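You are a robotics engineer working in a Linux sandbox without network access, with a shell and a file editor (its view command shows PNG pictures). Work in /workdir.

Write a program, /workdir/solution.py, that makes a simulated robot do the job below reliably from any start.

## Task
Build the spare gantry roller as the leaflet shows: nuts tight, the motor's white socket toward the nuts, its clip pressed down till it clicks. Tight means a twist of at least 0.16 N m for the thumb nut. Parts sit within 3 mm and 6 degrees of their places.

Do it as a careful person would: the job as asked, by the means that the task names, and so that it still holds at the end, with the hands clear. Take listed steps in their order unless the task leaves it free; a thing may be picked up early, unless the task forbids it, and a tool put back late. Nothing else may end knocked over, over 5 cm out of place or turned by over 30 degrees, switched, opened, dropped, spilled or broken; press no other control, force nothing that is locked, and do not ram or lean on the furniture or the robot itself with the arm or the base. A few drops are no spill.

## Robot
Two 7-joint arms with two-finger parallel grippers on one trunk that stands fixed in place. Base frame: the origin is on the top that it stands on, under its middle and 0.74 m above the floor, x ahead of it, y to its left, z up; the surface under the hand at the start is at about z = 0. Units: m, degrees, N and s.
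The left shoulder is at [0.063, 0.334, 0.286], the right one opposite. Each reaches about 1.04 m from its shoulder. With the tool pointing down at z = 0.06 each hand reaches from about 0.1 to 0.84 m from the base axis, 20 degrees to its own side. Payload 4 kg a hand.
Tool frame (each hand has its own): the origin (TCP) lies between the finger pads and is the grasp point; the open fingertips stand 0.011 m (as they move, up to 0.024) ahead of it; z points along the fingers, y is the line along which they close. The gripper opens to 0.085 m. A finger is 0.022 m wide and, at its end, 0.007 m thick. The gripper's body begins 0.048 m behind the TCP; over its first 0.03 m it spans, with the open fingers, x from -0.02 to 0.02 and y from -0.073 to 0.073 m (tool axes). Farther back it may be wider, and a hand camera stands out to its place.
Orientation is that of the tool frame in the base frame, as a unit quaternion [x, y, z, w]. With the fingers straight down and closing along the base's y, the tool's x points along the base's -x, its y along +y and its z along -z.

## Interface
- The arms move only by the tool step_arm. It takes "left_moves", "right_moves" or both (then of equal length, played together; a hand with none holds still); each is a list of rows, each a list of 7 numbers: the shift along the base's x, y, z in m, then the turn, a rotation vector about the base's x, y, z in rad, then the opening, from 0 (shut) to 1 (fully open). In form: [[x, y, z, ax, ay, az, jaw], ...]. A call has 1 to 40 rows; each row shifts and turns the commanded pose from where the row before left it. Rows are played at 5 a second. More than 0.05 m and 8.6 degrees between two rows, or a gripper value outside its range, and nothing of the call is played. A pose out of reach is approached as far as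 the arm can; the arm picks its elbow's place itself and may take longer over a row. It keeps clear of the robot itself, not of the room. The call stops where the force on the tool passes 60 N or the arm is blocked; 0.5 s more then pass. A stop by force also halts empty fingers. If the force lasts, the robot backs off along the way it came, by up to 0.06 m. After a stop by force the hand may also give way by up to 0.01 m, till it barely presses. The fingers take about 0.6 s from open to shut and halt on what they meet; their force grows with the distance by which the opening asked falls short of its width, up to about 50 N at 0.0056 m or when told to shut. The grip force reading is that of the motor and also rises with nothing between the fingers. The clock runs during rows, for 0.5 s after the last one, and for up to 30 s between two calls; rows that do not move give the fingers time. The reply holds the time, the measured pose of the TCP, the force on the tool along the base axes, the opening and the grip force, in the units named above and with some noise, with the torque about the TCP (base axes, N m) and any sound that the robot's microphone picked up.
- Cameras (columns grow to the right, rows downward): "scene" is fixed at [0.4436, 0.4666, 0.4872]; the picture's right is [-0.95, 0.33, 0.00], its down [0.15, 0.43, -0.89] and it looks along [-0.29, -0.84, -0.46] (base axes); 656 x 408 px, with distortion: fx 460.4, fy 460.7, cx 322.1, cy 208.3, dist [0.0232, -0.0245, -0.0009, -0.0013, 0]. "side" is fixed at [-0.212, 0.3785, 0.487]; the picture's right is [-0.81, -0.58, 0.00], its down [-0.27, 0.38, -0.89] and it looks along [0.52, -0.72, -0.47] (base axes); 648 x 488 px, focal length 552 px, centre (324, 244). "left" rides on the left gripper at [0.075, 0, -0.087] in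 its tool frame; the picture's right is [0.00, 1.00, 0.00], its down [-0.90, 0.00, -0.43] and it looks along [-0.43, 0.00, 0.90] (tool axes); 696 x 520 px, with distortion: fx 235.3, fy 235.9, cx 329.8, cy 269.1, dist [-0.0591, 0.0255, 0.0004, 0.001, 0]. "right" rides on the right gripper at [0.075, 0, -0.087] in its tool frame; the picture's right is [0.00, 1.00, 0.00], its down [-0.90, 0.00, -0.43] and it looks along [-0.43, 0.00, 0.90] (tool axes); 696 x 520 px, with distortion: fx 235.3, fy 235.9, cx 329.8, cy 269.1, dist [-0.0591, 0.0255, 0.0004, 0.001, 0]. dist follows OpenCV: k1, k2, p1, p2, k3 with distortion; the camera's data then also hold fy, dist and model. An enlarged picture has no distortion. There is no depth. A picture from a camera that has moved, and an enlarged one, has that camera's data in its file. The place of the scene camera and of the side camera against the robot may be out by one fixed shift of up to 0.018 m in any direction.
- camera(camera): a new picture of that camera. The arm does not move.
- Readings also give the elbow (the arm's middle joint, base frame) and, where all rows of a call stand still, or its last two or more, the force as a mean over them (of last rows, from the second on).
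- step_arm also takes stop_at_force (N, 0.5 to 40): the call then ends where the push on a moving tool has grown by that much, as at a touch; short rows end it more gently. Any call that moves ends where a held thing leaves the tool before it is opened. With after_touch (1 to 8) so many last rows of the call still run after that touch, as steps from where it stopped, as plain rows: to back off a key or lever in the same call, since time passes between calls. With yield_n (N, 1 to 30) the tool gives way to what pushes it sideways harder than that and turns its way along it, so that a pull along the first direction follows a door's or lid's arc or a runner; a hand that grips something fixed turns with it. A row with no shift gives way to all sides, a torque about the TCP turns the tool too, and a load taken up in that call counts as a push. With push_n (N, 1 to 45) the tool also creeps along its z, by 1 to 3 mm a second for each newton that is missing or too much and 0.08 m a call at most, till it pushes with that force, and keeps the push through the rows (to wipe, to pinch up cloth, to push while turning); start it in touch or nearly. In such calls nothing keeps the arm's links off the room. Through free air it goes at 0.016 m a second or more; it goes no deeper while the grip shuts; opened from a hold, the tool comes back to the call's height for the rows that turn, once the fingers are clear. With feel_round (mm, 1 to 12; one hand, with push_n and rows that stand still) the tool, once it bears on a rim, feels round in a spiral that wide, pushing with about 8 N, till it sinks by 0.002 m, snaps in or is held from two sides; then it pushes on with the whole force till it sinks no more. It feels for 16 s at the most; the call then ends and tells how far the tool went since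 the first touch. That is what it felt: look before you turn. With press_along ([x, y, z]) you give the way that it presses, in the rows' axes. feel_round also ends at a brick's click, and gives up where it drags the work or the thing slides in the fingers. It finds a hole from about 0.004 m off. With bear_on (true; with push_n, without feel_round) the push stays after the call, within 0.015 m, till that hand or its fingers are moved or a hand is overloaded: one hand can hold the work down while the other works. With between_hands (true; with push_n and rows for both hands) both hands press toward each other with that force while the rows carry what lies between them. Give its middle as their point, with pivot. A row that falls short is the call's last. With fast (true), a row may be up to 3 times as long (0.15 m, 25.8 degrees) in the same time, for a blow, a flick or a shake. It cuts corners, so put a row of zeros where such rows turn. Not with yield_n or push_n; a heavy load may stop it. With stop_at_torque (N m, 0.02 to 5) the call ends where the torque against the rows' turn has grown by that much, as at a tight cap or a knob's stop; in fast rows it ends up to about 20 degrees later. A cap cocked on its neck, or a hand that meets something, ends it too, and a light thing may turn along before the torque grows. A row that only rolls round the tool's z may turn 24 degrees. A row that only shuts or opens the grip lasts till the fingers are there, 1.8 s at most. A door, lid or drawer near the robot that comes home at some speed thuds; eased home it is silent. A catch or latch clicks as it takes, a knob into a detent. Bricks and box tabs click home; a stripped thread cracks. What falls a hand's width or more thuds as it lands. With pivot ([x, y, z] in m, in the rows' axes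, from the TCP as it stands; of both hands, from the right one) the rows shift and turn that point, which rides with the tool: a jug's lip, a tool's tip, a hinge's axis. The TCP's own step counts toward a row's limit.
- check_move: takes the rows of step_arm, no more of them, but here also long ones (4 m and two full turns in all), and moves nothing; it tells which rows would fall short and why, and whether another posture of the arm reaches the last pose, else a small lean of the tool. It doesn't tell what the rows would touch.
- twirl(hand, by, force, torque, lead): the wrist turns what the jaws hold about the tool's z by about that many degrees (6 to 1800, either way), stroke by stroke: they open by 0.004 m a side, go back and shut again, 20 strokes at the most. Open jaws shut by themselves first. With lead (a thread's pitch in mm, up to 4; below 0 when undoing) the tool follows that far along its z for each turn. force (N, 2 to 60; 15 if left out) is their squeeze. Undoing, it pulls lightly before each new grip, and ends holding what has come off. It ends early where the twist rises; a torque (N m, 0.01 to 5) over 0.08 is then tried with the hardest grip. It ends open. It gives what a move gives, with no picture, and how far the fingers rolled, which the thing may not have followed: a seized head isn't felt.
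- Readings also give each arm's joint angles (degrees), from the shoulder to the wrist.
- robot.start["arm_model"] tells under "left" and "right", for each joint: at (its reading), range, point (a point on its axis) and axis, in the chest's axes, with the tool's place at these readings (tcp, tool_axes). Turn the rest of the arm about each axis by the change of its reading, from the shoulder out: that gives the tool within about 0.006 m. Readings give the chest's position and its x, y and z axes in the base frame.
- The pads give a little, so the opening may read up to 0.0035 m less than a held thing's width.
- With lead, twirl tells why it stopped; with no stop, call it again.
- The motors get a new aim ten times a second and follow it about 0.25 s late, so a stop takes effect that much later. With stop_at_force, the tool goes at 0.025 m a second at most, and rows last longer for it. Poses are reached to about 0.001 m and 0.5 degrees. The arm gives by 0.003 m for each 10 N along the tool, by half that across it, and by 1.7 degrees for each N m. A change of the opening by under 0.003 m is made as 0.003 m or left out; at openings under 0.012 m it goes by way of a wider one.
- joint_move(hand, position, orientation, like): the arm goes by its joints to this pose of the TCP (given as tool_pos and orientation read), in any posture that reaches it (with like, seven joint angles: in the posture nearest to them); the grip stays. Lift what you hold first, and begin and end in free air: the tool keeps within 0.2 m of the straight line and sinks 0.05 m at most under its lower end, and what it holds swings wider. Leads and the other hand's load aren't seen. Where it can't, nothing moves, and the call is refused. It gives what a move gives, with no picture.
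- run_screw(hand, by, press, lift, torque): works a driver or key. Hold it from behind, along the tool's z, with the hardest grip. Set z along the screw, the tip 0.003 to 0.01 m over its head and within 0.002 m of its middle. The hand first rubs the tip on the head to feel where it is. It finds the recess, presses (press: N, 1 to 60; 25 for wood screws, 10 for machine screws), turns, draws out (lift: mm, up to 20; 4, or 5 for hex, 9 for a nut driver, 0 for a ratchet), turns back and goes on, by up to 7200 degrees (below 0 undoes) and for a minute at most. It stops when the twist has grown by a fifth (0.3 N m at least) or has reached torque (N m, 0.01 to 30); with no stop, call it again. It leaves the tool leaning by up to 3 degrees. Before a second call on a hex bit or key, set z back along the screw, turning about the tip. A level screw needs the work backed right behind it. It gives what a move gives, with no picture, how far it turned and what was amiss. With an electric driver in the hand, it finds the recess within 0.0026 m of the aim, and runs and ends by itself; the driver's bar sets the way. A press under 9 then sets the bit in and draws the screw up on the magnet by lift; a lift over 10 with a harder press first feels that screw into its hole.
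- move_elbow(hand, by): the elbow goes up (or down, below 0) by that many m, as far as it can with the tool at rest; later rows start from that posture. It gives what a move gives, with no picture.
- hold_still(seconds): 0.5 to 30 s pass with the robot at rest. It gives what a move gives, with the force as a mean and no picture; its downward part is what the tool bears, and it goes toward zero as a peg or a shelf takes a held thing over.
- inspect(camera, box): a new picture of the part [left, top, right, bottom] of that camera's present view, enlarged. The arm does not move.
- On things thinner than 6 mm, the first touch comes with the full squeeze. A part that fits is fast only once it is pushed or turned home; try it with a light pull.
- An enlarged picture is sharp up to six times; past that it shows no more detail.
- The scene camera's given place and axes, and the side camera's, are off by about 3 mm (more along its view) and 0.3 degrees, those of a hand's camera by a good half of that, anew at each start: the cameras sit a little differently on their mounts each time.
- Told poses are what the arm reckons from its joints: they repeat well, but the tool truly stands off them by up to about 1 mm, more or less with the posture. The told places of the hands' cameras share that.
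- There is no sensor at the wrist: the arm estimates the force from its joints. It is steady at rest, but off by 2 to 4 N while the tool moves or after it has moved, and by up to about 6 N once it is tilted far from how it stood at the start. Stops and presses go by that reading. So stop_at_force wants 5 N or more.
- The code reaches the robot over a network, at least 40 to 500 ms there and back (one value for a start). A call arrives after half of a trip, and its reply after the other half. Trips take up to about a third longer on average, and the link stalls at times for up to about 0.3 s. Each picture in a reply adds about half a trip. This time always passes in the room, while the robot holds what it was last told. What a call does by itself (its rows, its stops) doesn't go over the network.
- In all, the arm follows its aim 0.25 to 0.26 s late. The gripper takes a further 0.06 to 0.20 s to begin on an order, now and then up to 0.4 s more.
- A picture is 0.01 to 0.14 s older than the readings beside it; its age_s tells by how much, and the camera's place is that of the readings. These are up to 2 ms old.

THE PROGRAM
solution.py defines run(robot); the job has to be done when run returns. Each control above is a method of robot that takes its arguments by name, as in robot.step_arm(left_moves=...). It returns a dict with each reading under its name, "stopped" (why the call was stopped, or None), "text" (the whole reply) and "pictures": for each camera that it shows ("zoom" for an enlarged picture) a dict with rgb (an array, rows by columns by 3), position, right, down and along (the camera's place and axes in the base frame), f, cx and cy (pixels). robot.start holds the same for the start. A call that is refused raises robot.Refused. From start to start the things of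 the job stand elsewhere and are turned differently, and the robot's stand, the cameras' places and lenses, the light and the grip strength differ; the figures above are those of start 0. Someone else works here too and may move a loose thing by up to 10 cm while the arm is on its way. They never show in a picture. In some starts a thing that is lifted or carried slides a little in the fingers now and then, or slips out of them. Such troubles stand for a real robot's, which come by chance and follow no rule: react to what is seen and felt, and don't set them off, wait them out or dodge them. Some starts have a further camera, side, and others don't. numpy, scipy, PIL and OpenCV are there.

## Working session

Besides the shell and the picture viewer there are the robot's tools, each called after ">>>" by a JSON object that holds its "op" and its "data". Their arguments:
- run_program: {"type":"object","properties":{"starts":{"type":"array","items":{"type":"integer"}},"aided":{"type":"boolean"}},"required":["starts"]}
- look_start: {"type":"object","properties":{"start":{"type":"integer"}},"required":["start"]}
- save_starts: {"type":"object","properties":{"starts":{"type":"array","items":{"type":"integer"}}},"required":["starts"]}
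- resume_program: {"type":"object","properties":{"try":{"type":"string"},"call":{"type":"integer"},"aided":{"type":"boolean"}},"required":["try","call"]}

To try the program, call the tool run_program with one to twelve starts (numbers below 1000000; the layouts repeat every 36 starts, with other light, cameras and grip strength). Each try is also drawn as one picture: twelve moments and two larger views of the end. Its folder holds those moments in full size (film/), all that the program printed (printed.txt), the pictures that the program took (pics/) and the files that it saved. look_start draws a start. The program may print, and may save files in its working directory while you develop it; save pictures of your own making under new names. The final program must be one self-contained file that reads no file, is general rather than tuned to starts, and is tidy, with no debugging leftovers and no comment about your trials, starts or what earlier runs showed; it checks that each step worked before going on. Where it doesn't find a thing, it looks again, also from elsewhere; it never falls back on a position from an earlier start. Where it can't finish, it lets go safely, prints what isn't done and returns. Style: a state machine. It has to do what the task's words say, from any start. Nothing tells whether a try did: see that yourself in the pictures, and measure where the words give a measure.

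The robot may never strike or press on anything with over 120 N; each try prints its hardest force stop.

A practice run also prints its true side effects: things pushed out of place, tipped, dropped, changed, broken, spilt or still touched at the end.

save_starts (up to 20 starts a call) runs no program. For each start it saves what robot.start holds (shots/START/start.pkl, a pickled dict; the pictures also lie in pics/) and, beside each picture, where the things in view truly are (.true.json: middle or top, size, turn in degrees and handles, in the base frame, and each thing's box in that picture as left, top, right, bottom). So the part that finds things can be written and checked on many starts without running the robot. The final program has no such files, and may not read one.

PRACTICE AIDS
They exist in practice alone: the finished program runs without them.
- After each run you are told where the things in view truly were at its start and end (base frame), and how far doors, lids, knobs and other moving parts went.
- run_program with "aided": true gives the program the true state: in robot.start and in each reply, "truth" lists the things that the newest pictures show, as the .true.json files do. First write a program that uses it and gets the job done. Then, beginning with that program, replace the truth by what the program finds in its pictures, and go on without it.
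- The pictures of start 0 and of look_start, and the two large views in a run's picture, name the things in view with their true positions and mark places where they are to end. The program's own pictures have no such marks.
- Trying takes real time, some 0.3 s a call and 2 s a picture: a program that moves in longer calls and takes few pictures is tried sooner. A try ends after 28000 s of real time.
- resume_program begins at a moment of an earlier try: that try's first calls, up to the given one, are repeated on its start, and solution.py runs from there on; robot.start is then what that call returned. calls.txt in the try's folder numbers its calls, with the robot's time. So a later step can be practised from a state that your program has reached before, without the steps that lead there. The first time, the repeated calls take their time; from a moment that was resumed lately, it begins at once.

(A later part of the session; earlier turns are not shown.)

```bash
cd /workdir && cat src/h_lookout.py src/d_arms.py
```

```text
# ---------------------------------------------------------------- looking with the hands' cameras

class Lookout:
    """Takes the cameras to where they are needed, and keeps the room's list of parts up to date."""

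    def __init__(self, planner):
        self.room, self.planner, self.hands = planner.room, planner, planner.hands
        self.overviews = []

    def picture(self, hand, points=None, window=None):
        idle = self.planner.other(hand)
        window = window if points is None else hand.window(points)
        return hand.picture(window, self.room.tall_things() + idle.arm.solids(idle.joints))

    def close_look(self, hand, shape, pose, margin):
        corners = np.vstack([solid.corners for solid in shape.placed(pose)])
        return self.picture(hand, (corners[:, None] + margin * STAR).reshape(-1, 3))

    def cheapest(self, options, tries=12):
        """Of (cost, hand, pose) options for a look, the best that an arm can take up."""
        clearance, balls, found = self.room.gauge(), gripper(85)[1], []
        for cost, hand, pose in sorted(options, key=lambda option: option[0]):
            if clearance(carry(pose, balls[None, :, :3]), balls[:, 3])[0] > 0.02:
                reach = self.planner.reach(hand, clearance, pose, pose, cost + self.planner.dice.uniform(0, 1))
                if reach:
                    found.append((reach.cost + travel_time(hand.joints, reach.joints), hand, reach))
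            if len(found) == tries:
                break
        if not found:
            raise Trouble("no place to look from")
        return min(found, key=lambda option: option[0])[1:]

    def take_up(self, hand, gap=FULL_GAP):
        """Makes the hand the working one."""
        self.planner.working = hand
        if not hand.calibrated:
            self.calibrate(hand)
        if abs(hand.gap - gap) > 0.003:
            hand.set_gap(gap)

    def calibrate(self, hand):
        """Finds how the hand's camera really sits, from looks at the jig with the wrist turned."""
        corners = carry(self.room.jig, raised(rectangle(-0.092, 0.096, -0.095, 0.095), 0.012))
        seated = self.room.seated_things()
        sightings, used = [], []
        for height in (0.2, 0.17, 0.2, 0.24, 0.17):
            poses = [self.room.jig @ shift(z=height) @ turn("z", yaw) @ POINT_DOWN for yaw in range(0, 360, 20)]
            fresh = [pose for pose in poses if all(pose[:3, 0] @ before < 0.55 for before in used)]
            reach = self.cheapest([(0 if any(pose is each for each in fresh) else 30, hand, pose) for pose in poses], 18)[1]
            self.planner.travel(hand, reach)
            used.append(reach.tool[:3, 0])
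            hand.settle()
            view = self.picture(hand, corners)
            guess = search([view], JIG, [self.room.jig], 0.025, 1.5 * MM, seated)[0][1]
            found = fit([view], JIG, guess, leeway(5, 5, 0.5, 2), (4, 2.5, 1.5, 1, 0.6), seated)
            if found.score > 0.4:
                sightings.append((view.told, inverse(view.pose) @ found.pose))
            if len(sightings) == 3:
                break
        else:
            raise Trouble(f"the {hand.name} camera does not make out the jig")

        def unpack(values):
            return nudged(np.eye(4), values[:6]), shift(*values[6:8]) @ self.room.jig @ turn("z", values[8] / DEG)

        def misfit(values):
            mount, jig = unpack(values)
            errors = [step_between(jig, told @ mount @ seen) / leeway(0.3, 0.3, 0.1, 0.1) for told, seen in sightings]
            return np.concatenate([*errors, values[:6] / leeway(3, 3, 0.25, 0.25)])

        hand.mount, self.room.jig = unpack(least_squares(misfit, np.zeros(9), x_scale=MM).x)
        hand.calibrated = True

    def bench_cells(self, spacing):
        cells = carry(self.room.jig, grid(*WORK_AREA, spacing)).reshape(-1, 3)
        return cells[distance_to(self.room.tall_things() + self.room.walls, cells + (0, 0, 0.005), 0.02) > 0.005]

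    def station(self, cells, weights, height):
        """The hand and the reach from which the camera shows most of the weighted cells."""
        options, tall = [], self.room.tall_things()
        for place in carry(self.room.jig, grid((-0.2, -0.42), (0.21, 0.43), 0.1)).reshape(-1, 3):
            for yaw in range(0, 360, 45):
                pose = shift(*place[:2], height) @ turn("z", yaw) @ POINT_DOWN
                view = self.hands[0].viewpoint(pose)
                view.blockers = [solid.moved(pose) for solid in gripper(85)[0][4:7] + gripper(85)[0][-4:]]
                options.append((weights[overlooks(view, cells, tall)].sum(), pose))
        most = max(gain for gain, _ in options)
        return self.cheapest([(40 * (1 - gain / most) + self.planner.change_cost(hand), hand, pose)
                              for gain, pose in options for hand in self.hands], 30)

    def look_around(self, cells, weights, shapes, height=0.35, fallen=False):
        """Looks for parts from one more place, and lowers the weights of the cells that it has seen."""
        hand, reach = self.station(cells, weights, height)
        self.take_up(hand)
        self.planner.travel(hand, reach)
        whole = self.picture(hand)
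        learn_bench(whole, self.room.jig)
        hand.first_view.bench = whole.bench
        self.overviews.append(whole)
        half = whole.size / 6
        middles = np.stack(np.meshgrid(*np.linspace(half, whole.size - half, 13).T), -1).reshape(-1, 2)
        covers = (abs(whole.project(cells) - middles[:, None]) < 0.85 * half).all(2) & overlooks(whole, cells)
        least_gain = 0.3 * (covers @ weights).max()
        plate_on = any(part.seated and part.shape is PLATE for part in self.room.parts)
        for _ in range(4):
            best = (covers @ weights).argmax()
            if covers[best] @ weights <= least_gain:
                break
            view = self.picture(hand, window=np.r_[middles[best] - half, middles[best] + half])
            self.overviews.append(view)
            for level in [0, 0.014, PLATE_TOP * MM][:1 + fallen * (1 + plate_on)]:
                for part in recognise(view, shapes, self.room, fallen, level):
                    self.room.parts = merged(self.room.parts, part)
            weights[covers[best]] *= 0.1

    def locate(self, hand, part):
        """A loose part's fit from close by; it may lie higher than was thought, or lean."""
        view = self.close_look(hand, part.shape, part.pose, 0.012)
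        blockers = self.room.small_things(part)
        found = pin_down(view, part.shape, part.pose, 0.008, blockers)
        if found.support < 0.65 or lowest_point(part.shape, part.pose) > 0.004:
            other = loose_fit(view, part.shape, found.pose, blockers, (-5, 0, 5, 12), np.vstack([(0, 0), circle(18, count=5)]))
            if other.score > found.score + 0.05 and lowest_point(part.shape, other.pose) > -2 * MM:
                found = other
        if part.shape in ROUND:
            found.pose = despun(found.pose, part.pose)
        return found

    def in_fingers(self, hand, shape, in_hand):
        """The held part's fit in the tool's frame; it may have slid or turned between the pads."""
        view = self.close_look(hand, shape, hand.pose @ in_hand, 0.008)
        tool = view.told @ inverse(hand.camera)
        spins = [turn("z", yaw) for yaw in (headings(NUT, np.eye(4), 9) if shape is NUT else [0])]
        found = best_of(fit([view], shape, tool @ in_hand @ spin, leeway(1, 0.5, 0.8, 6 if shape is NUT else 1.5),
                            (1.5, 1, 0.6, 0.4)) for spin in spins)
        slides = [shift(x * MM, 0, z * MM) @ shift(z=0.015) @ turn("y", lean) @ shift(z=-0.015)
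                  for x, z, lean in itertools.product((-4, 0, 4), (-2, 2, 6), (-8, 0, 8))]
        settled = inverse(tool) @ found.pose
        other = best_of(fit([view], shape, tool @ slide @ settled, leeway(4, 4, 6, 8), (3, 2, 1.2)) for slide in slides)
        other = fit([view], shape, other.pose, leeway(3, 3, 4, 4), (1.2, 0.8, 0.6, 0.4))
        if other.support > found.support + 0.06:
            found = other
        found.pose = inverse(tool) @ found.pose
        if shape in ROUND:
            found.pose = despun(found.pose, in_hand)
        return found

    def jig_from(self, hand, held):
        """The jig's pose as the hand's camera has it from here, by the base or by the plate on it."""
        plate = next((part for part in self.room.parts if part.seated and part.shape is PLATE), None)
        shape, offset = (BASE, np.eye(4)) if plate is None else (PLATE, shift(z=PLATE_TOP * MM))
        others = [solid for part in self.room.parts if part.seated and part is not plate for solid in part.solids()]
        view = self.close_look(hand, shape, self.room.jig @ offset, 0.004)
        found = fit([view], shape, self.room.jig @ offset, leeway(2, 1.5, 0.6, 0.6), (2.5, 1.5, 1, 0.6, 0.4), others + held)
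        return found.pose @ inverse(offset) if found.support > 0.4 else self.room.jig

    def on_seat(self, hand, part, seat):
        """Whether a picture shows the part sitting on the seat."""
        view = self.close_look(hand, part.shape, seat, 0.01)
        blockers = self.room.small_things(part)
        found = best_of(fit([view], part.shape, seat @ turn("z", yaw), leeway(1, 2, 1, 6 if part.shape is NUT else 1),
                            (2, 1, 0.6, 0.4), blockers) for yaw in (headings(NUT, seat, 9) if part.shape is NUT else [0]))
        return found.support > 0.4 and (abs(step_between(seat, found.pose)) < leeway(2.5, 2.5, 5, 360)).all()


# ---------------------------------------------------------------- the robot

class Trouble(Exception):
    """A step did not work out."""


class Refusal(Trouble):
    """The robot would not make a move."""


FULL_GAP = 0.0853
POINT_DOWN = np.diag([-1.0, 1, -1, 1])
STAR = unit(np.array([way for way in itertools.product((-1.0, 0, 1), repeat=3) if any(way)]))
WRIST_BALLS = np.array(
    [(0, 0, z, 44) for z in (-112, -135, -160, -190, -220, -250, -280)] + [(-41, 0, z, 19) for z in (-86, -101, -116)]
    + [(81, 0, -97, 24), (55, 0, -100, 18)] + [(58, y, z, 27) for y in (-26, 0, 26) for z in (-140, -165)]) * MM


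def fingertip(gap):
    """How far the fingertips stand ahead of the TCP."""
    return 0.011 + 0.93 * (np.sqrt(0.057 ** 2 - (gap / 2 - 0.005) ** 2) - 0.0429)


@functools.lru_cache(maxsize=None)
def gripper(gap_mm):
    """The gripper at an opening, in the tool frame: as solids and as balls (x, y, z, radius)."""
    inner, tip, link = gap_mm / 2, fingertip(gap_mm * MM) / MM, 62 + 11 * gap_mm / 85
    sections = np.array([(11, inner, inner + 7, tip), (11, inner, inner + 7, tip - 5),
                         (11, inner, inner + 12, tip - 7), (11, inner, inner + 18, tip - 34),
                         (15, inner + 2, inner + 28, tip - 42), (19, 8, link, -65), (19, 0, link, -90)])
    solids, balls = [box(-20, 20, -40, 40, -92, -48)], [WRIST_BALLS]
    for side, (lower, upper) in itertools.product((1, -1), zip(sections, sections[1:])):
        ends = [raised(rectangle(-half, half, y0, y1), z) * (1, side, 1) * MM for half, y0, y1, z in (lower, upper)]
        solids.append(Solid(np.vstack(ends)))
        spacing, radius = (6, 0) if upper[3] > tip - 35 else (14, 2 * MM)
        for share in np.arange(0, 1, 1 / np.ceil((lower[3] - upper[3]) / spacing / 1.5)):
            corners = ends[0] + share * (ends[1] - ends[0])
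            for a, b in zip(corners, np.roll(corners, 1, 0)):
                points = np.linspace(a, b, int(np.ceil(norm(b - a) / MM / spacing)), endpoint=False)
                balls.append(raised(points, radius))
    return solids, np.vstack(balls)


def rod(start, end, radius):
    return Solid(np.vstack([start + radius * STAR, end + radius * STAR]))


def turns(axis, angles):
    skew = np.cross(np.eye(3), axis)
    angles = np.asarray(angles)[..., None, None]
    return np.eye(3) + np.sin(angles) * skew + (1 - np.cos(angles)) * (skew @ skew)


class Arm:
    """The kinematics of one arm. Joint angles are in degrees, one posture to a row."""

    def __init__(self, model, chest):
        points = np.array([*model["point"], model["tcp"]]) + chest
        axes, tool = unit(np.array(model["axis"], float)), np.array(model["tool_axes"]).T
        for j, angle in enumerate(model["at"]):
            back = turns(axes[j], -angle * DEG)
            points[j + 1:] = (points[j + 1:] - points[j]) @ back.T + points[j]
            axes[j + 1:] = axes[j + 1:] @ back.T
            tool = back @ tool
        self.points, self.axes, self.tool = points, axes.round(), tool.round()
        self.limits = np.array(model["range"])
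        self.shoulder = np.array([*points[0, :2], points[1, 2]])
        self.upper, self.fore, self.wrist = np.diff(points[1::2, 2])

    def chain(self, joints):
        """The joints' places with the TCP last, the joints' axes, and the tool's axes."""
        joints = np.atleast_2d(joints) * DEG
        spin, places, axes = np.eye(3), [np.tile(self.points[0], (len(joints), 1))], []
        for j in range(7):
            spin = spin @ turns(self.axes[j], joints[:, j])
            axes.append(spin @ self.axes[j])
            places.append(places[-1] + spin @ (self.points[j + 1] - self.points[j]))
        return np.stack(places, 1), np.stack(axes, 1), spin @ self.tool

    def tool_pose(self, joints):
        places, _, tools = self.chain(joints)
        return frame(tools[0], places[0, 7])

    def solve(self, joints, pose):
        """The postures nearest to the given ones that reach the pose, and whether they do."""
        for _ in range(5):
            places, axes, tools = self.chain(joints)
            spin = Rotation.from_matrix(pose[:3, :3] @ tools.transpose(0, 2, 1)).as_rotvec()
            error = np.c_[pose[:3, 3] - places[:, 7], spin]
            rates = np.concatenate([np.cross(axes, places[:, 7:] - places[:, :7]), axes], 2)
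            normal = rates.transpose(0, 2, 1) @ rates + 1e-5 * np.eye(6)
            joints = joints + (rates @ np.linalg.solve(normal, error[..., None]))[..., 0] / DEG
        return joints, norm(error) < 2e-3

    def postures(self, pose, swivels=np.arange(-60, 61, 12.0)):
        """Elbow-up postures for the pose, and how far each swings the elbow aside."""
        span = pose[:3, 3] - pose[:3, 2] * self.wrist - self.shoulder
        length, along = norm(span), unit(span)
        if not self.upper - self.fore + 0.01 < length < self.upper + self.fore - 0.012:
            return np.zeros((0, 7)), np.zeros(0)
        ahead = (self.upper ** 2 - self.fore ** 2 + length ** 2) / (2 * length)
        side = unit(np.cross((0, 0, 1), along))
        aside = np.outer(np.cos(swivels * DEG), np.cross(along, side)) + np.outer(np.sin(swivels * DEG), side)
        elbows = np.tile(ahead * along + np.sqrt(self.upper ** 2 - ahead ** 2) * aside, (2, 1))
        lean = np.repeat((1, -1), len(swivels))
        y_axis, z_axis = np.eye(3)[1:]
        first = np.arctan2(lean * elbows[:, 1], lean * elbows[:, 0])
        second = lean * np.arccos(np.clip(elbows[:, 2] / self.upper, -1, 1))
        spin = turns(z_axis, first) @ turns(y_axis, second)
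        fore = np.einsum("nji,nj->ni", spin, span - elbows)
        third, fourth = np.arctan2(fore[:, 1], fore[:, 0]), np.arccos(np.clip(fore[:, 2] / self.fore, -1, 1))
        rest = (spin @ turns(z_axis, third) @ turns(y_axis, fourth)).transpose(0, 2, 1) @ pose[:3, :3] @ self.tool.T
        joints = np.c_[first, second, third, fourth, np.arctan2(rest[:, 1, 2], rest[:, 0, 2]),
                       np.arccos(np.clip(rest[:, 2, 2], -1, 1)), np.arctan2(rest[:, 2, 1], -rest[:, 2, 0])]
        joints, reached = self.solve(joints / DEG * self.axes.sum(1), pose)
        keep = reached & (self.slack(joints) > 1.5) & (abs(joints[:, 2]) < 120)
        return joints[keep], abs(np.tile(swivels, 2))[keep]

    def slack(self, joints):
        return np.minimum(joints - self.limits[:, 0], self.limits[:, 1] - joints).min(-1)

    def balls(self, joints, tool_balls):
        """Centres and radii of balls that cover the links and the given balls of the tool."""
        places, _, tools = self.chain(joints)
        links = [places[:, a] + share * (places[:, b] - places[:, a])
                 for a, b, shares in ((1, 3, (0.45, 0.6, 0.75, 0.88, 1)), (3, 5, (0.17, 0.34, 0.5, 0.67, 0.84, 1)))
                 for share in shares]
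        held = tool_balls[:, :3] @ tools.transpose(0, 2, 1) + places[:, 7:]
        radii = np.r_[0.06, 0.06, 0.064, 0.07, 0.075, 0.07, 0.06, 0.055, 0.055, 0.06, 0.062, tool_balls[:, 3]]
        return np.concatenate([np.stack(links, 1), held], 1), radii

    def solids(self, joints):
        places, _, tools = self.chain(joints)
        shoulder, elbow, wrist, tcp = places[0, 1::2]
        ahead, camera = tools[0, :, 2], tools[0, :, 0]
        return [rod(shoulder, elbow, 0.066), rod(elbow, wrist, 0.06), rod(wrist, tcp - 0.1 * ahead, 0.05),
                rod(tcp - 0.15 * ahead + 0.03 * camera, tcp - 0.04 * ahead, 0.075)]


class Link:
    """The line to the robot, with its latest readings."""

    def __init__(self, robot):
        self.robot, self.readings = robot, dict(robot.start)

    def call(self, control, **arguments):
        try:
            reply = getattr(self.robot, control)(**arguments)
        except self.robot.Refused as refusal:
            raise Refusal(f"{control} was refused: {refusal}") from refusal
        self.readings.update(reply)
        return reply


class Hand:
    """One arm with its gripper and its camera."""

    def __init__(self, name, link):
        self.name, self.link = name, link
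        start = link.robot.start
        self.arm = Arm(start["arm_model"][name], np.array(start["chest position"]))
        self.jaw = min(1.0, self.gap / FULL_GAP)
        self.first_view = View(start["pictures"][name], blockers=self.solids())
        self.camera = inverse(self.pose) @ self.first_view.told
        self.mount, self.calibrated = np.eye(4), False
        self.order = self.pose    # the pose last commanded, from which further rows count

    def reading(self, name):
        return np.array(self.link.readings[f"{self.name}_{name}"], float)

    @property
    def pose(self):
        return frame(Rotation.from_quat(self.reading("orientation")).as_matrix(), self.reading("tool_pos"))

    @property
    def joints(self):
        return self.reading("joint angles")

    @property
    def gap(self):
        return float(self.reading("finger_gap"))

    def solids(self, pose=None, gap=None):
        parts = gripper(round((self.gap if gap is None else gap) / MM))[0]
        return [solid.moved(self.pose if pose is None else pose) for solid in parts]

    def rows(self, start, goal, pace):
        step = step_between(start, goal)
        count = int(np.ceil(max(norm(step[:3]) / pace, norm(step[3:]) / (5 * DEG), 1)))
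        return [[*map(float, step / count), self.jaw]] * count

    def play(self, rows, **options):
        """Plays rows; returns the first reply that tells of a stop, or else the last."""
        for first in range(0, len(rows), 40):
            batch = rows[first:first + 40]
            reply = self.link.call("step_arm", **{self.name + "_moves": batch}, **options)
            path = list(itertools.accumulate(np.repeat(np.array(batch)[:, :6] / 10, 10, 0), nudged, initial=self.order))
            if reply["stopped"]:
                nearest = min(path, key=lambda pose: norm(step_between(pose, self.pose) * (1, 1, 1, 0.1, 0.1, 0.1)))
                self.order = nearest if "row's line" in reply["stopped"] else self.pose
                break
            self.order = self.pose if "push_n" in options else path[-1]
        return reply

    def still(self, count):
        return [[0.0] * 6 + [self.jaw]] * count

    def through(self, legs):
        poses = [self.order] + [pose for pose, _ in legs]
        return [row for start, (goal, pace) in zip(poses, legs) for row in self.rows(start, goal, pace)]

    def check(self, reply):
        if reply["stopped"]:
            raise Trouble(f"the {self.name} arm was stopped: {reply['stopped']}")

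    def move(self, *legs):
        """Moves straight through (pose, metres per row) legs."""
        self.check(self.play(self.through(legs)))

    def feel(self, *legs, force=6):
        """Moves likewise, but slowly and only up to a touch; tells whether there was one."""
        reply = self.play(self.through(legs) + self.still(1), stop_at_force=force)
        if "as much as was asked" in (reply["stopped"] or ""):
            return True
        self.check(reply)
        if norm(step_between(self.order, self.pose)[:3]) > 3 * MM:
            raise Trouble(f"the {self.name} arm fell short")
        return False

    def set_gap(self, gap):
        self.jaw = float(np.clip(gap / FULL_GAP, 0, 1))
        self.play(self.still(2))

    def swing(self, pose, joints):
        reply = self.link.call("joint_move", hand=self.name, position=pose[:3, 3].tolist(), like=joints.tolist(),
                               orientation=Rotation.from_matrix(pose[:3, :3]).as_quat().tolist())
        self.order = self.pose if reply["stopped"] else pose
        self.check(reply)

    def settle(self):
        self.link.call("hold_still", seconds=0.5)

    def viewpoint(self, pose):
        """The camera as it would stand at a pose of the tool, for planning a picture."""
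        view = copy.copy(self.first_view)
        view.told = pose @ self.camera
        view.remount(self.mount)
        return view

    def window(self, points):
        """The box, shaped like the picture and at least a sixth of it, that holds the points."""
        view = self.viewpoint(self.pose)
        pixels = view.project(points)
        half = view.size * np.clip((np.ptp(pixels, axis=0) / view.size).max(), 1 / 6, 1) / 2
        middle = np.clip((pixels.min(0) + pixels.max(0)) / 2, half, view.size - half)
        return np.r_[middle - half, middle + half]

    def picture(self, window=None, blockers=()):
        if window is None:
            picture = self.link.call("camera", camera=self.name)["pictures"][self.name]
        else:
            corners = [int(round(value)) for value in window]
            picture = self.link.call("inspect", camera=self.name, box=corners)["pictures"]["zoom"]
        return View(picture, self.mount, self.first_view.bench, [*self.solids(), *blockers])
```

```bash
cd /workdir && cat src/c_vision.py src/f_bench.py
```

```text
# ---------------------------------------------------------------- seeing

def sample(image, pixels):
    """The image at an array of (column, row) places, which count from the picture's corner."""
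    flat = (pixels.reshape(-1, 2) - 0.5).astype(np.float32)
    padded = np.pad(flat, ((0, -len(flat) % 512), (0, 0))).reshape(-1, 512, 2)
    values = cv2.remap(image, padded, None, cv2.INTER_LINEAR, borderMode=cv2.BORDER_REPLICATE)
    return values.reshape(-1, *image.shape[2:])[:len(flat)].reshape(*pixels.shape[:-1], *image.shape[2:])


def tints(rgb):
    """Warmth, greenness and brightness, all as logarithms."""
    red, green, blue = np.moveaxis(np.log(np.asarray(rgb, np.float32) + 6), -1, 0)
    return np.stack([red - blue, 2 * green - red - blue, (red + green + blue) / 3], -1)


def bench_tint(rgb):
    """The commonest brown of a picture that shows much of the bench."""
    values = tints(cv2.GaussianBlur(rgb, (0, 0), 1.5)[::3, ::3]).reshape(-1, 3)
    brown = values[(values[:, 0] > 0.33) & (values[:, 0] < 1.0) & (values[:, 2] > 3.6)]
    return np.median(brown if len(brown) > 100 else values, axis=0)


def likeness(tint):
    """How well each tint, taken relative to the bench's, matches each of the named colours."""
    def over(value, limit, width):
        return np.clip(0.5 + (value - limit) / width, 0, 1)

    warm, green, level = np.moveaxis(tint, -1, 0)
    neutral = over(warm, -0.88, 0.15) * over(-warm, 0.28, 0.15)
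    return np.stack([
        neutral * over(level, -0.45, 0.4),
        over(-warm, 0.82, 0.2) * over(level, -1.1, 0.4),
        over(warm, 0.25, 0.2),
        np.maximum(over(-level, 0.8, 0.4), neutral * over(-level, -0.1, 0.4)),
        over(warm, -0.4, 0.15) * over(-warm, 0.05, 0.1) * over(level, 0.1, 0.3),
        over(-abs(warm), -0.21, 0.1) * over(-abs(green), -0.17, 0.1) * over(level, -1.3, 0.4),
    ], -1).astype(np.float32)


class View:
    """One picture, with its camera's pose corrected by the mount's calibration."""

    def __init__(self, picture, mount=np.eye(4), bench=None, blockers=()):
        self.rgb = picture["rgb"]
        axes = np.array([picture[name] for name in ("right", "down", "along")]).T
        self.told = frame(Rotation.from_matrix(axes).as_matrix(), picture["position"])
        self.focal = np.array([picture["f"], picture.get("fy", picture["f"])])
        self.centre = np.array([picture["cx"], picture["cy"]])
        self.lens = np.array(picture.get("dist", np.zeros(5)), float)
        self.size = np.array(self.rgb.shape[1::-1])
        self.bench = bench_tint(self.rgb) if bench is None else bench
        self.blockers = list(blockers)
        self._tones = {}
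        self.remount(mount)

    def remount(self, mount):
        self.pose = self.told @ mount
        self.eye = self.pose[:3, 3]

    def project(self, points):
        local = (points - self.eye) @ self.pose[:3, :3]
        flat = local[..., :2] / np.maximum(local[..., 2:], 1e-4)
        if self.lens.any():
            k1, k2, p1, p2, k3 = self.lens
            square = np.minimum((flat ** 2).sum(-1, keepdims=True), 4)
            radial = 1 + square * (k1 + square * (k2 + square * k3))
            skew = 2 * np.clip(flat @ (p2, p1), -0.1, 0.1)[..., None]
            flat = flat * (radial + skew) + square * (p2, p1)
        return flat * self.focal + self.centre

    def inside(self, pixels, margin=2):
        return ((pixels > margin) & (pixels < self.size - margin)).all(-1)

    def pixel_size(self, point):
        return max((point - self.eye) @ self.pose[:3, 2], 0.02) / self.focal[0]

    def tone(self, blur):
        """The picture's square root, blurred by about so many pixels, and its slope noise."""
        level = int(np.clip(round(2 * np.log2(blur)), -1, 8))
        if level not in self._tones:
            image = cv2.GaussianBlur(np.sqrt(self.rgb.astype(np.float32)), (0, 0), 2 ** (level / 2))
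            noise = np.median(norm(image[::4, 2::4] - image[::4, :-2:4])) / 2
            self._tones[level] = image, noise + 0.02 / 2 ** (level / 2)
        return self._tones[level]

    def colours_at(self, pixels, blur):
        return likeness(tints(sample(self.tone(blur)[0], pixels) ** 2) - self.bench)

    def match(self, points, tangents, reach):
        """Looks across each edge sample for the picture's edge: place, normal and trust."""
        pixels = self.project(points)
        along = unit(self.project(points + 1e-4 * tangents) - pixels)
        across = along[:, ::-1] * (1, -1)
        reach = max(reach / self.pixel_size(points.mean(0)), 1.2)
        stride = max(0.5, reach / 6)
        image, noise = self.tone(1.5 * stride)
        offsets = np.arange(-11, 12) * stride
        lanes = np.array([-2, 0, 2]) * stride
        strips = sample(image, pixels[:, None, None] + offsets[:, None] * across[:, None, None]
                        + lanes[:, None, None] * along[:, None, None])
        profile = strips.mean(1)
        slope = norm(profile[:, 2:] - profile[:, :-2]) / (2 * stride)
        askew = norm(strips[:, 2] - strips[:, 0])[:, 2:-2] / (4 * stride)
        before, peak, after = slope[:, :-2], slope[:, 1:-1], slope[:, 2:]
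        trust = peak ** 2 / (peak ** 2 + 6 * askew ** 2 + (3 * noise) ** 2) * (peak >= before) * (peak > after)
        merit = trust * peak ** 0.4 * np.exp(-0.5 * (offsets[2:-2] / reach) ** 2)
        best = np.arange(len(points)), merit.argmax(1)
        bend = np.minimum(before[best] - 2 * peak[best] + after[best], -1e-9)
        offset = offsets[2:-2][best[1]] + stride * np.clip((before[best] - after[best]) / (2 * bend), -0.5, 0.5)
        return pixels + offset[:, None] * across, across, trust[best]

    def chart(self, xs, ys, height, blockers):
        """The picture laid flat on a level plane, as layers of edge direction and of colour."""
        grain = xs[1] - xs[0]
        points = np.stack(np.broadcast_arrays(xs[:, None], ys[None, :], height), -1)
        pixels = self.project(points)
        seen = self.inside(pixels)
        if not seen.any():
            return None
        blur = 0.55 * grain / self.pixel_size(points[seen].mean(0))
        image = sample(self.tone(blur)[0], pixels)
        seen[seen] = ~hidden(points[seen], self.eye, blockers)
        slope_x, slope_y = np.gradient(image, axis=(0, 1))
        xx, yy, xy = (cv2.GaussianBlur((a * b).sum(-1), (0, 0), 0.7)
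                      for a, b in ((slope_x, slope_x), (slope_y, slope_y), (slope_x, slope_y)))
        strength = xx + yy + 0.3 ** 2
        colours = np.moveaxis(likeness(tints(image ** 2) - self.bench), -1, 0)
        return np.concatenate([[(yy - xx) / strength, -2 * xy / strength], colours]) * seen


def search(views, shape, poses, reach, grain, blockers=(), count=1):
    """Slides the shape over level planes, in each of the poses, by up to reach in x and y.

    Returns the best few (score, pose) pairs that lie apart from each other.
    """
    middle = poses[0][:3, 3]
    body = np.vstack([solid.corners for solid in shape.solids])
    height = np.percentile(carry(poses[0], shape.rims[:, :3])[:, 2], 75)
    spans = np.ceil(np.broadcast_to(reach, 2) / grain).astype(int)
    rim = int((1.3 * norm(body).max() + max(norm(pose[:2, 3] - middle[:2]) for pose in poses)) / grain) + 2
    xs, ys = (centre + np.arange(-span - rim, span + rim + 1) * grain for centre, span in zip(middle, spans))
    rows, columns = 2 * spans + 1
    scores = np.zeros((len(poses), rows, columns), np.float32)
    for view in views:
        layers = view.chart(xs, ys, height, [*view.blockers, *blockers])
        if layers is None:
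            continue

        def cells(points):
            flat = view.eye + (points - view.eye) * ((height - view.eye[2]) / (points[:, 2:] - view.eye[2]))
            return (flat[:, :2] - middle[:2]) / grain + rim

        for pose, score in zip(poses, scores):
            points, tangents, weights = shape.edges(pose, view.eye)
            thin = slice(None, None, max(1, len(points) // 90))
            points, tangents, weights = carry(pose, points[thin]), tangents[thin] @ pose[:3, :3].T, weights[thin]
            places = cells(points)
            along = cells(points + 1e-4 * tangents) - places
            angles = 2 * np.arctan2(along[:, 1], along[:, 0])
            spots, colours = shape.colours(pose, view.eye)
            weights = 0.65 * weights / max(weights.sum(), 1)
            terms = [*zip(itertools.repeat(0), places, weights * np.cos(angles)),
                     *zip(itertools.repeat(1), places, weights * np.sin(angles)),
                     *zip(2 + colours, cells(carry(pose, spots)), itertools.repeat(0.35 / max(len(spots), 1)))]
            for layer, (row, column), weight in terms:
                row, column = int(round(row)), int(round(column))
                if 0 <= row <= 2 * rim and 0 <= column <= 2 * rim:
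                    score += np.float32(weight) * layers[layer, row:row + rows, column:column + columns]
    best, which = scores.max(0) / len(views), scores.argmax(0)
    apart = int(0.5 * norm(body).max() / grain) + 1
    found = []
    for _ in range(count):
        row, column = np.unravel_index(best.argmax(), best.shape)
        offset = (np.array([row, column]) - spans) * grain
        found.append((float(best[row, column]), shift(*offset) @ poses[which[row, column]]))
        best[max(row - apart, 0):row + apart + 1, max(column - apart, 0):column + apart + 1] = -1
    return found


@dataclass
class Fit:
    pose: np.ndarray
    support: float = 0.0    # share of the expected edges that the pictures show
    colour: float = 0.0     # share of the patches that have the expected colour
    seen: float = 0.0       # share of the thing's edges that lie in plain view

    @property
    def score(self):
        return self.support * (0.4 + 0.6 * self.colour) * min(1.0, 0.4 + self.seen)


def leeway(sideways, vertical, tilt, yaw):
    """How far a fit may be expected to move a pose, from millimetres and degrees."""
    return np.array([sideways * MM, sideways * MM, vertical * MM, tilt * DEG, tilt * DEG, yaw * DEG])


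def fit(views, shape, guess, slack, reaches, blockers=()):
    """Pulls the shape's edges onto the pictures' edges, within ever smaller reaches (mm)."""
    pose, matches, seen = guess, [], 0.0
    for reach in np.array(reaches) * MM:
        matches, seen = [], 0.0
        for view in views:
            points, tangents, weights = shape.edges(pose, view.eye)
            world = carry(pose, points)
            keep = view.inside(view.project(world), 4)
            keep &= ~hidden(world, view.eye, [*view.blockers, *blockers], -0.3 * MM)
            if keep.sum() >= 8:
                seen = max(seen, weights[keep].sum() / weights.sum())
                matches.append((view, points[keep], weights[keep],
                                *view.match(world[keep], tangents[keep] @ pose[:3, :3].T, reach)))
        for _ in range(3):
            stiffness = np.diag(slack ** -2.0)
            pull = stiffness @ step_between(pose, guess)
            for view, points, weights, places, across, trust in matches:
                world = carry(pose, points)
                pixels = view.project(world)
                size = view.pixel_size(pose[:3, 3])
                gaps = ((places - pixels) * across).sum(1) * size
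                slopes = ((view.project(world + 1e-5 * np.eye(3)[:, None]) - pixels) * across).sum(2).T * size / 1e-5
                slopes = np.c_[slopes, np.cross(world - pose[:3, 3], slopes)]
                spread = max(reach / 3, size / 2)
                firmness = weights * trust / (spread ** 2 + gaps ** 2) * min(1, 60 / len(points))
                stiffness += slopes.T @ (slopes * firmness[:, None])
                pull += slopes.T @ (firmness * gaps)
            pose = nudged(pose, np.linalg.solve(stiffness, pull))
    if not matches:
        return Fit(guess)
    shown, expected, colours = 0.0, 0.0, []
    for view, points, weights, places, across, trust in matches:
        size = view.pixel_size(pose[:3, 3])
        gaps = ((places - view.project(carry(pose, points))) * across).sum(1) * size
        shown += (weights * trust * np.exp(-0.5 * (gaps / np.hypot(0.25 * MM, 0.6 * size)) ** 2)).sum()
        expected += weights.sum()
        spots, wanted = shape.colours(pose, view.eye, [*view.blockers, *blockers])
        pixels = view.project(carry(pose, spots))
        keep = view.inside(pixels)
        if keep.any():
            colours += list(view.colours_at(pixels[keep], 0.5 * MM / size)[np.arange(keep.sum()), wanted[keep]])
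    return Fit(pose, shown / expected, np.mean(colours) if colours else 0.5, seen)


# ---------------------------------------------------------------- finding things on the bench

STOCK = {PLATE: 1, MOTOR: 1, CLIP: 1, WHEEL: 3, NUT: 3, IDLER: 2, SPACER: 6}
ROUND = (WHEEL, NUT, IDLER, SPACER)
WORK_AREA = np.array([(-0.34, -0.6), (0.38, 0.54)])     # in the jig's frame
ON_SIDE = turn("y", -90)
ON_HEAD = turn("x", 180)
RESTS = {
    PLATE: [shift(z=8.8 * MM)],
    MOTOR: [shift(z=28 * MM), shift(z=20.9 * MM) @ ON_SIDE @ turn("z", 180)],
    CLIP: [shift(z=9.9 * MM) @ ON_SIDE],
    WHEEL: [shift(z=7 * MM)],
    NUT: [shift(z=9 * MM)],
    IDLER: [shift(z=6 * MM)],
    SPACER: [shift(z=5 * MM)],
}
FALLEN = {
    PLATE: [],
    MOTOR: [shift(z=20.9 * MM) @ ON_SIDE @ turn("z", roll) for roll in (90, -90)] + [shift(z=48 * MM) @ ON_HEAD],
    CLIP: [np.eye(4)],
    WHEEL: [shift(z=17 * MM) @ ON_SIDE],
    NUT: [shift(z=13.6 * MM) @ ON_SIDE, shift(z=9 * MM) @ ON_HEAD],
    IDLER: [shift(z=9 * MM) @ ON_SIDE],
    SPACER: [shift(z=8 * MM) @ ON_SIDE],
}


def grid(low, high, spacing):
    xs, ys = (np.arange(a, b, spacing) for a, b in zip(low, high))
    return np.stack(np.broadcast_arrays(xs[:, None], ys[None, :], 0.0), -1)


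def sees(view, points, blockers=()):
    result = view.inside(view.project(points)) & ((points - view.eye) @ view.pose[:3, 2] > 0)
    result[result] = ~hidden(points[result], view.eye, [*view.blockers, *blockers])
    return result


def overlooks(view, points, blockers=()):
    """Which points the view sees steeply enough for parts to be recognised there."""
    return (norm((points - view.eye)[:, :2]) < 0.8 * view.eye[2]) & sees(view, points, blockers)


def bench_shows(view, points, blockers=()):
    """For each point: whether the view sees it, and whether bare bench shows behind it."""
    seen = sees(view, points, blockers)
    return seen, seen & (view.colours_at(view.project(points), 1)[..., TABLE] > 0.5)


def learn_bench(view, jig):
    """Takes the bench's tint from the stretch on either side of the jig."""
    cells = carry(jig, grid((-0.25, -0.5), (0.15, 0.5), 0.01)).reshape(-1, 3)
    cells = cells[sees(view, cells, JIG.placed(jig)[:1])]
    if len(cells) > 200:
        view.bench = np.median(tints(sample(view.tone(1)[0], view.project(cells)) ** 2), axis=0)


def find_jig(views):
    poses = [shift(0.35) @ turn("z", yaw) for yaw in range(-30, 31, 6)]
    fits = [fit([view], JIG, pose, leeway(10, 0.1, 0.1, 5), (8, 5, 3, 2))
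            for _, pose in search(views, JIG, poses, (0.3, 0.7), 4 * MM, count=2) for view in views]
    best = max(fits, key=lambda found: found.score)
    return best.pose if best.score > 0.45 else None


def find_leaflet(views, jig):
    """The leaflet's solid; if it does not show, one that covers all the space beyond the jig."""
    poses = [jig @ shift(0.22) @ turn("z", yaw) for yaw in range(-16, 17, 2)]
    score, pose = search(views, LEAFLET, poses, (0.12, 0.2), 4 * MM)[0]
    if score * len(views) < 0.6:
        return box(140, 460, -320, 320, 0, 290).moved(jig)
    return LEAFLET.placed(fit(views, LEAFLET, pose, leeway(4, 0.1, 0.1, 2), (6, 4, 3)).pose)[0]


def find_walls(views, jig):
    """Walls stand where the bench is seen to end, beyond the jig and to its right."""
    cells = grid((-0.3, -1.0), (0.9, 0.6), 0.006)
    bare = np.any([bench_shows(view, carry(jig, cells))[1] for view in views], axis=0)
    pieces, _ = ndimage.label(ndimage.binary_opening(bare, iterations=3))
    bench = cells[(pieces > 0) & (np.bincount(pieces.ravel())[pieces] > 250)] / MM
    far, right = bench[:, 0].max(initial=300), bench[:, 1].min(initial=-300)
    return [box(far, far + 500, -2000, 2000, 0, 2000).moved(jig), box(-1500, 1500, right - 500, right, 0, 2000).moved(jig)]


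def map_clutter(views, room):
    """Points that fill whatever stands on the bench besides the known things."""
    cells = carry(room.jig, grid(*(WORK_AREA + [(0, 0), (0, 0.1)]), 0.004))
    small = room.small_things()
    known = room.tall_things() + small

    def carve(points):
        seen, bare = np.any([bench_shows(view, points, known) for view in views], axis=0)
        return seen, ~bare

    def before_known_thing(view, points):
        behind = view.eye + (points - view.eye) * view.eye[2] / (view.eye[2] - points[:, 2:])
        return sees(view, points, known) & hidden(behind, view.eye, small, 2 * MM)

    seen, covered = carve(cells + (0, 0, 0.002))
    loose = distance_to(known + room.walls, cells.reshape(-1, 3) + (0, 0, 0.002), 0.01).reshape(seen.shape) > 0.003
    loose &= cells[..., 0] > -0.03
    footprint = ndimage.binary_opening(seen & covered & loose, np.ones((2, 2)))
    footprint = ndimage.binary_dilation(footprint, iterations=4, mask=covered & loose)
    column, points = cells[footprint], []
    for height in np.arange(0.002, 0.06, 0.005):
        column = column[carve(column + (0, 0, height))[1]]
        if height > 0.015:
            column = column[~np.any([before_known_thing(view, column + (0, 0, height)) for view in views], axis=0)]
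        if not len(column):
            break
        points.append(column + (0, 0, height))
    return cKDTree(np.vstack(points)) if points else None


def is_upright(pose):
    return abs(pose[2, 2]) > 0.8


def headings(shape, pose, step):
    """The turns about the vertical, so many degrees apart, that make a part look different."""
    if shape in ROUND and is_upright(pose):
        return np.arange(0, 36 if shape is NUT else 1, step)
    return np.arange(0, 360 if shape in (PLATE, MOTOR, CLIP, NUT) else 180, step)


def best_of(fits):
    return max(fits, key=lambda found: found.score)


def loose_fit(view, shape, pose, blockers, lifts, leans):
    """The best fit from starts at other heights along the line of sight, and at other leans."""
    sight = (pose[:3, 3] - view.eye) / (pose[2, 3] - view.eye[2])
    starts = [nudged(pose, np.r_[lift * MM * sight, lean * DEG, 0]) for lift in lifts for lean in leans]
    reaches = np.array([2, 1.3, 0.8, 0.5]) * shape.pitch
    best = best_of(fit([view], shape, start, leeway(8, 8, 8, 8), reaches, blockers) for start in starts)
    return fit([view], shape, best.pose, leeway(5, 5, 5, 5), (1.5, 1, 0.7), blockers)


def pin_down(view, shape, guess, reach, blockers=()):
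    """The best fit of a part that lies within reach of the guess, about as the guess has it."""
    grain = max(shape.pitch * MM / 3, view.pixel_size(guess[:3, 3]))
    if shape in ROUND and is_upright(guess):
        yaws = headings(shape, guess, 6)
    else:
        quarters = (0, 90, 180, 270) if shape is MOTOR and is_upright(guess) else (0,)
        yaws = [quarter + yaw for quarter in quarters for yaw in (-6, -3, 0, 3, 6)]
    poses = [nudged(guess, np.array([0, 0, 0, 0, 0, yaw * DEG])) for yaw in yaws]
    pose = search([view], shape, poses, reach, grain, blockers)[0][1]
    if shape is PLATE:
        return loose_fit(view, shape, pose, blockers, (0, 11), np.vstack([(0, 0), circle(10, count=5)]))
    return fit([view], shape, pose, leeway(3, 0.3, 0.3, 6), np.array([2, 1.2, 0.7]) * grain / MM, blockers)


def recognise(view, shapes, room, fallen=False, level=0.0):
    """The parts of these shapes that the view shows lying loose: on the bench, or at a level on the jig."""
    cells = carry(room.jig, grid((-0.09, -0.09), (0.1, 0.1), 0.02) if level else grid(*WORK_AREA, 0.02)).reshape(-1, 3)
    cells = cells[sees(view, cells + (0, 0, level))] + (0, 0, level)
    if not len(cells):
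        return []
    middle, reach = (cells.min(0) + cells.max(0)) / 2, np.ptp(cells[:, :2], axis=0) / 2 + 0.01
    blockers = room.seated_things()
    barred = room.tall_things() + room.walls + JIG.placed(room.jig) + blockers
    parts = []
    for shape in shapes:
        for rest in RESTS[shape] + FALLEN[shape] * fallen:
            poses = [shift(*middle) @ turn("z", yaw) @ rest for yaw in headings(shape, rest, 12)]
            grain = (1 if shape in ROUND else 2) * MM
            for score, pose in search([view], shape, poses, reach, grain, blockers, STOCK[shape] + 2):
                if score > 0.3 and distance_to(barred, pose[None, :3, 3], 0.01)[0] > 0:
                    found = pin_down(view, shape, pose, 4 * grain, blockers)
                    if found.score > 0.4:
                        parts = merged(parts, Part(shape, found.pose, found.score))
        if shape not in (IDLER, SPACER):
            blockers = blockers + [solid for part in parts if part.shape is shape for solid in part.solids()]
    return parts


def overlap(part, other):
    middles = [np.mean([solid.middle for solid in each.solids()], axis=0) for each in (part, other)]
    reach = max(min(solid.radius for solid in each.shape.solids[:1]) for each in (part, other))
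    return norm((middles[0] - middles[1])[:2]) < min(0.9 * reach, 0.03)


def merged(parts, new):
    """The list with the new sighting added, unless a better one stands in the same place."""
    rivals = [part for part in parts if overlap(part, new)]
    if any(part.seated or part.score >= new.score for part in rivals):
        return parts
    return [part for part in parts if part not in rivals] + [new]
```

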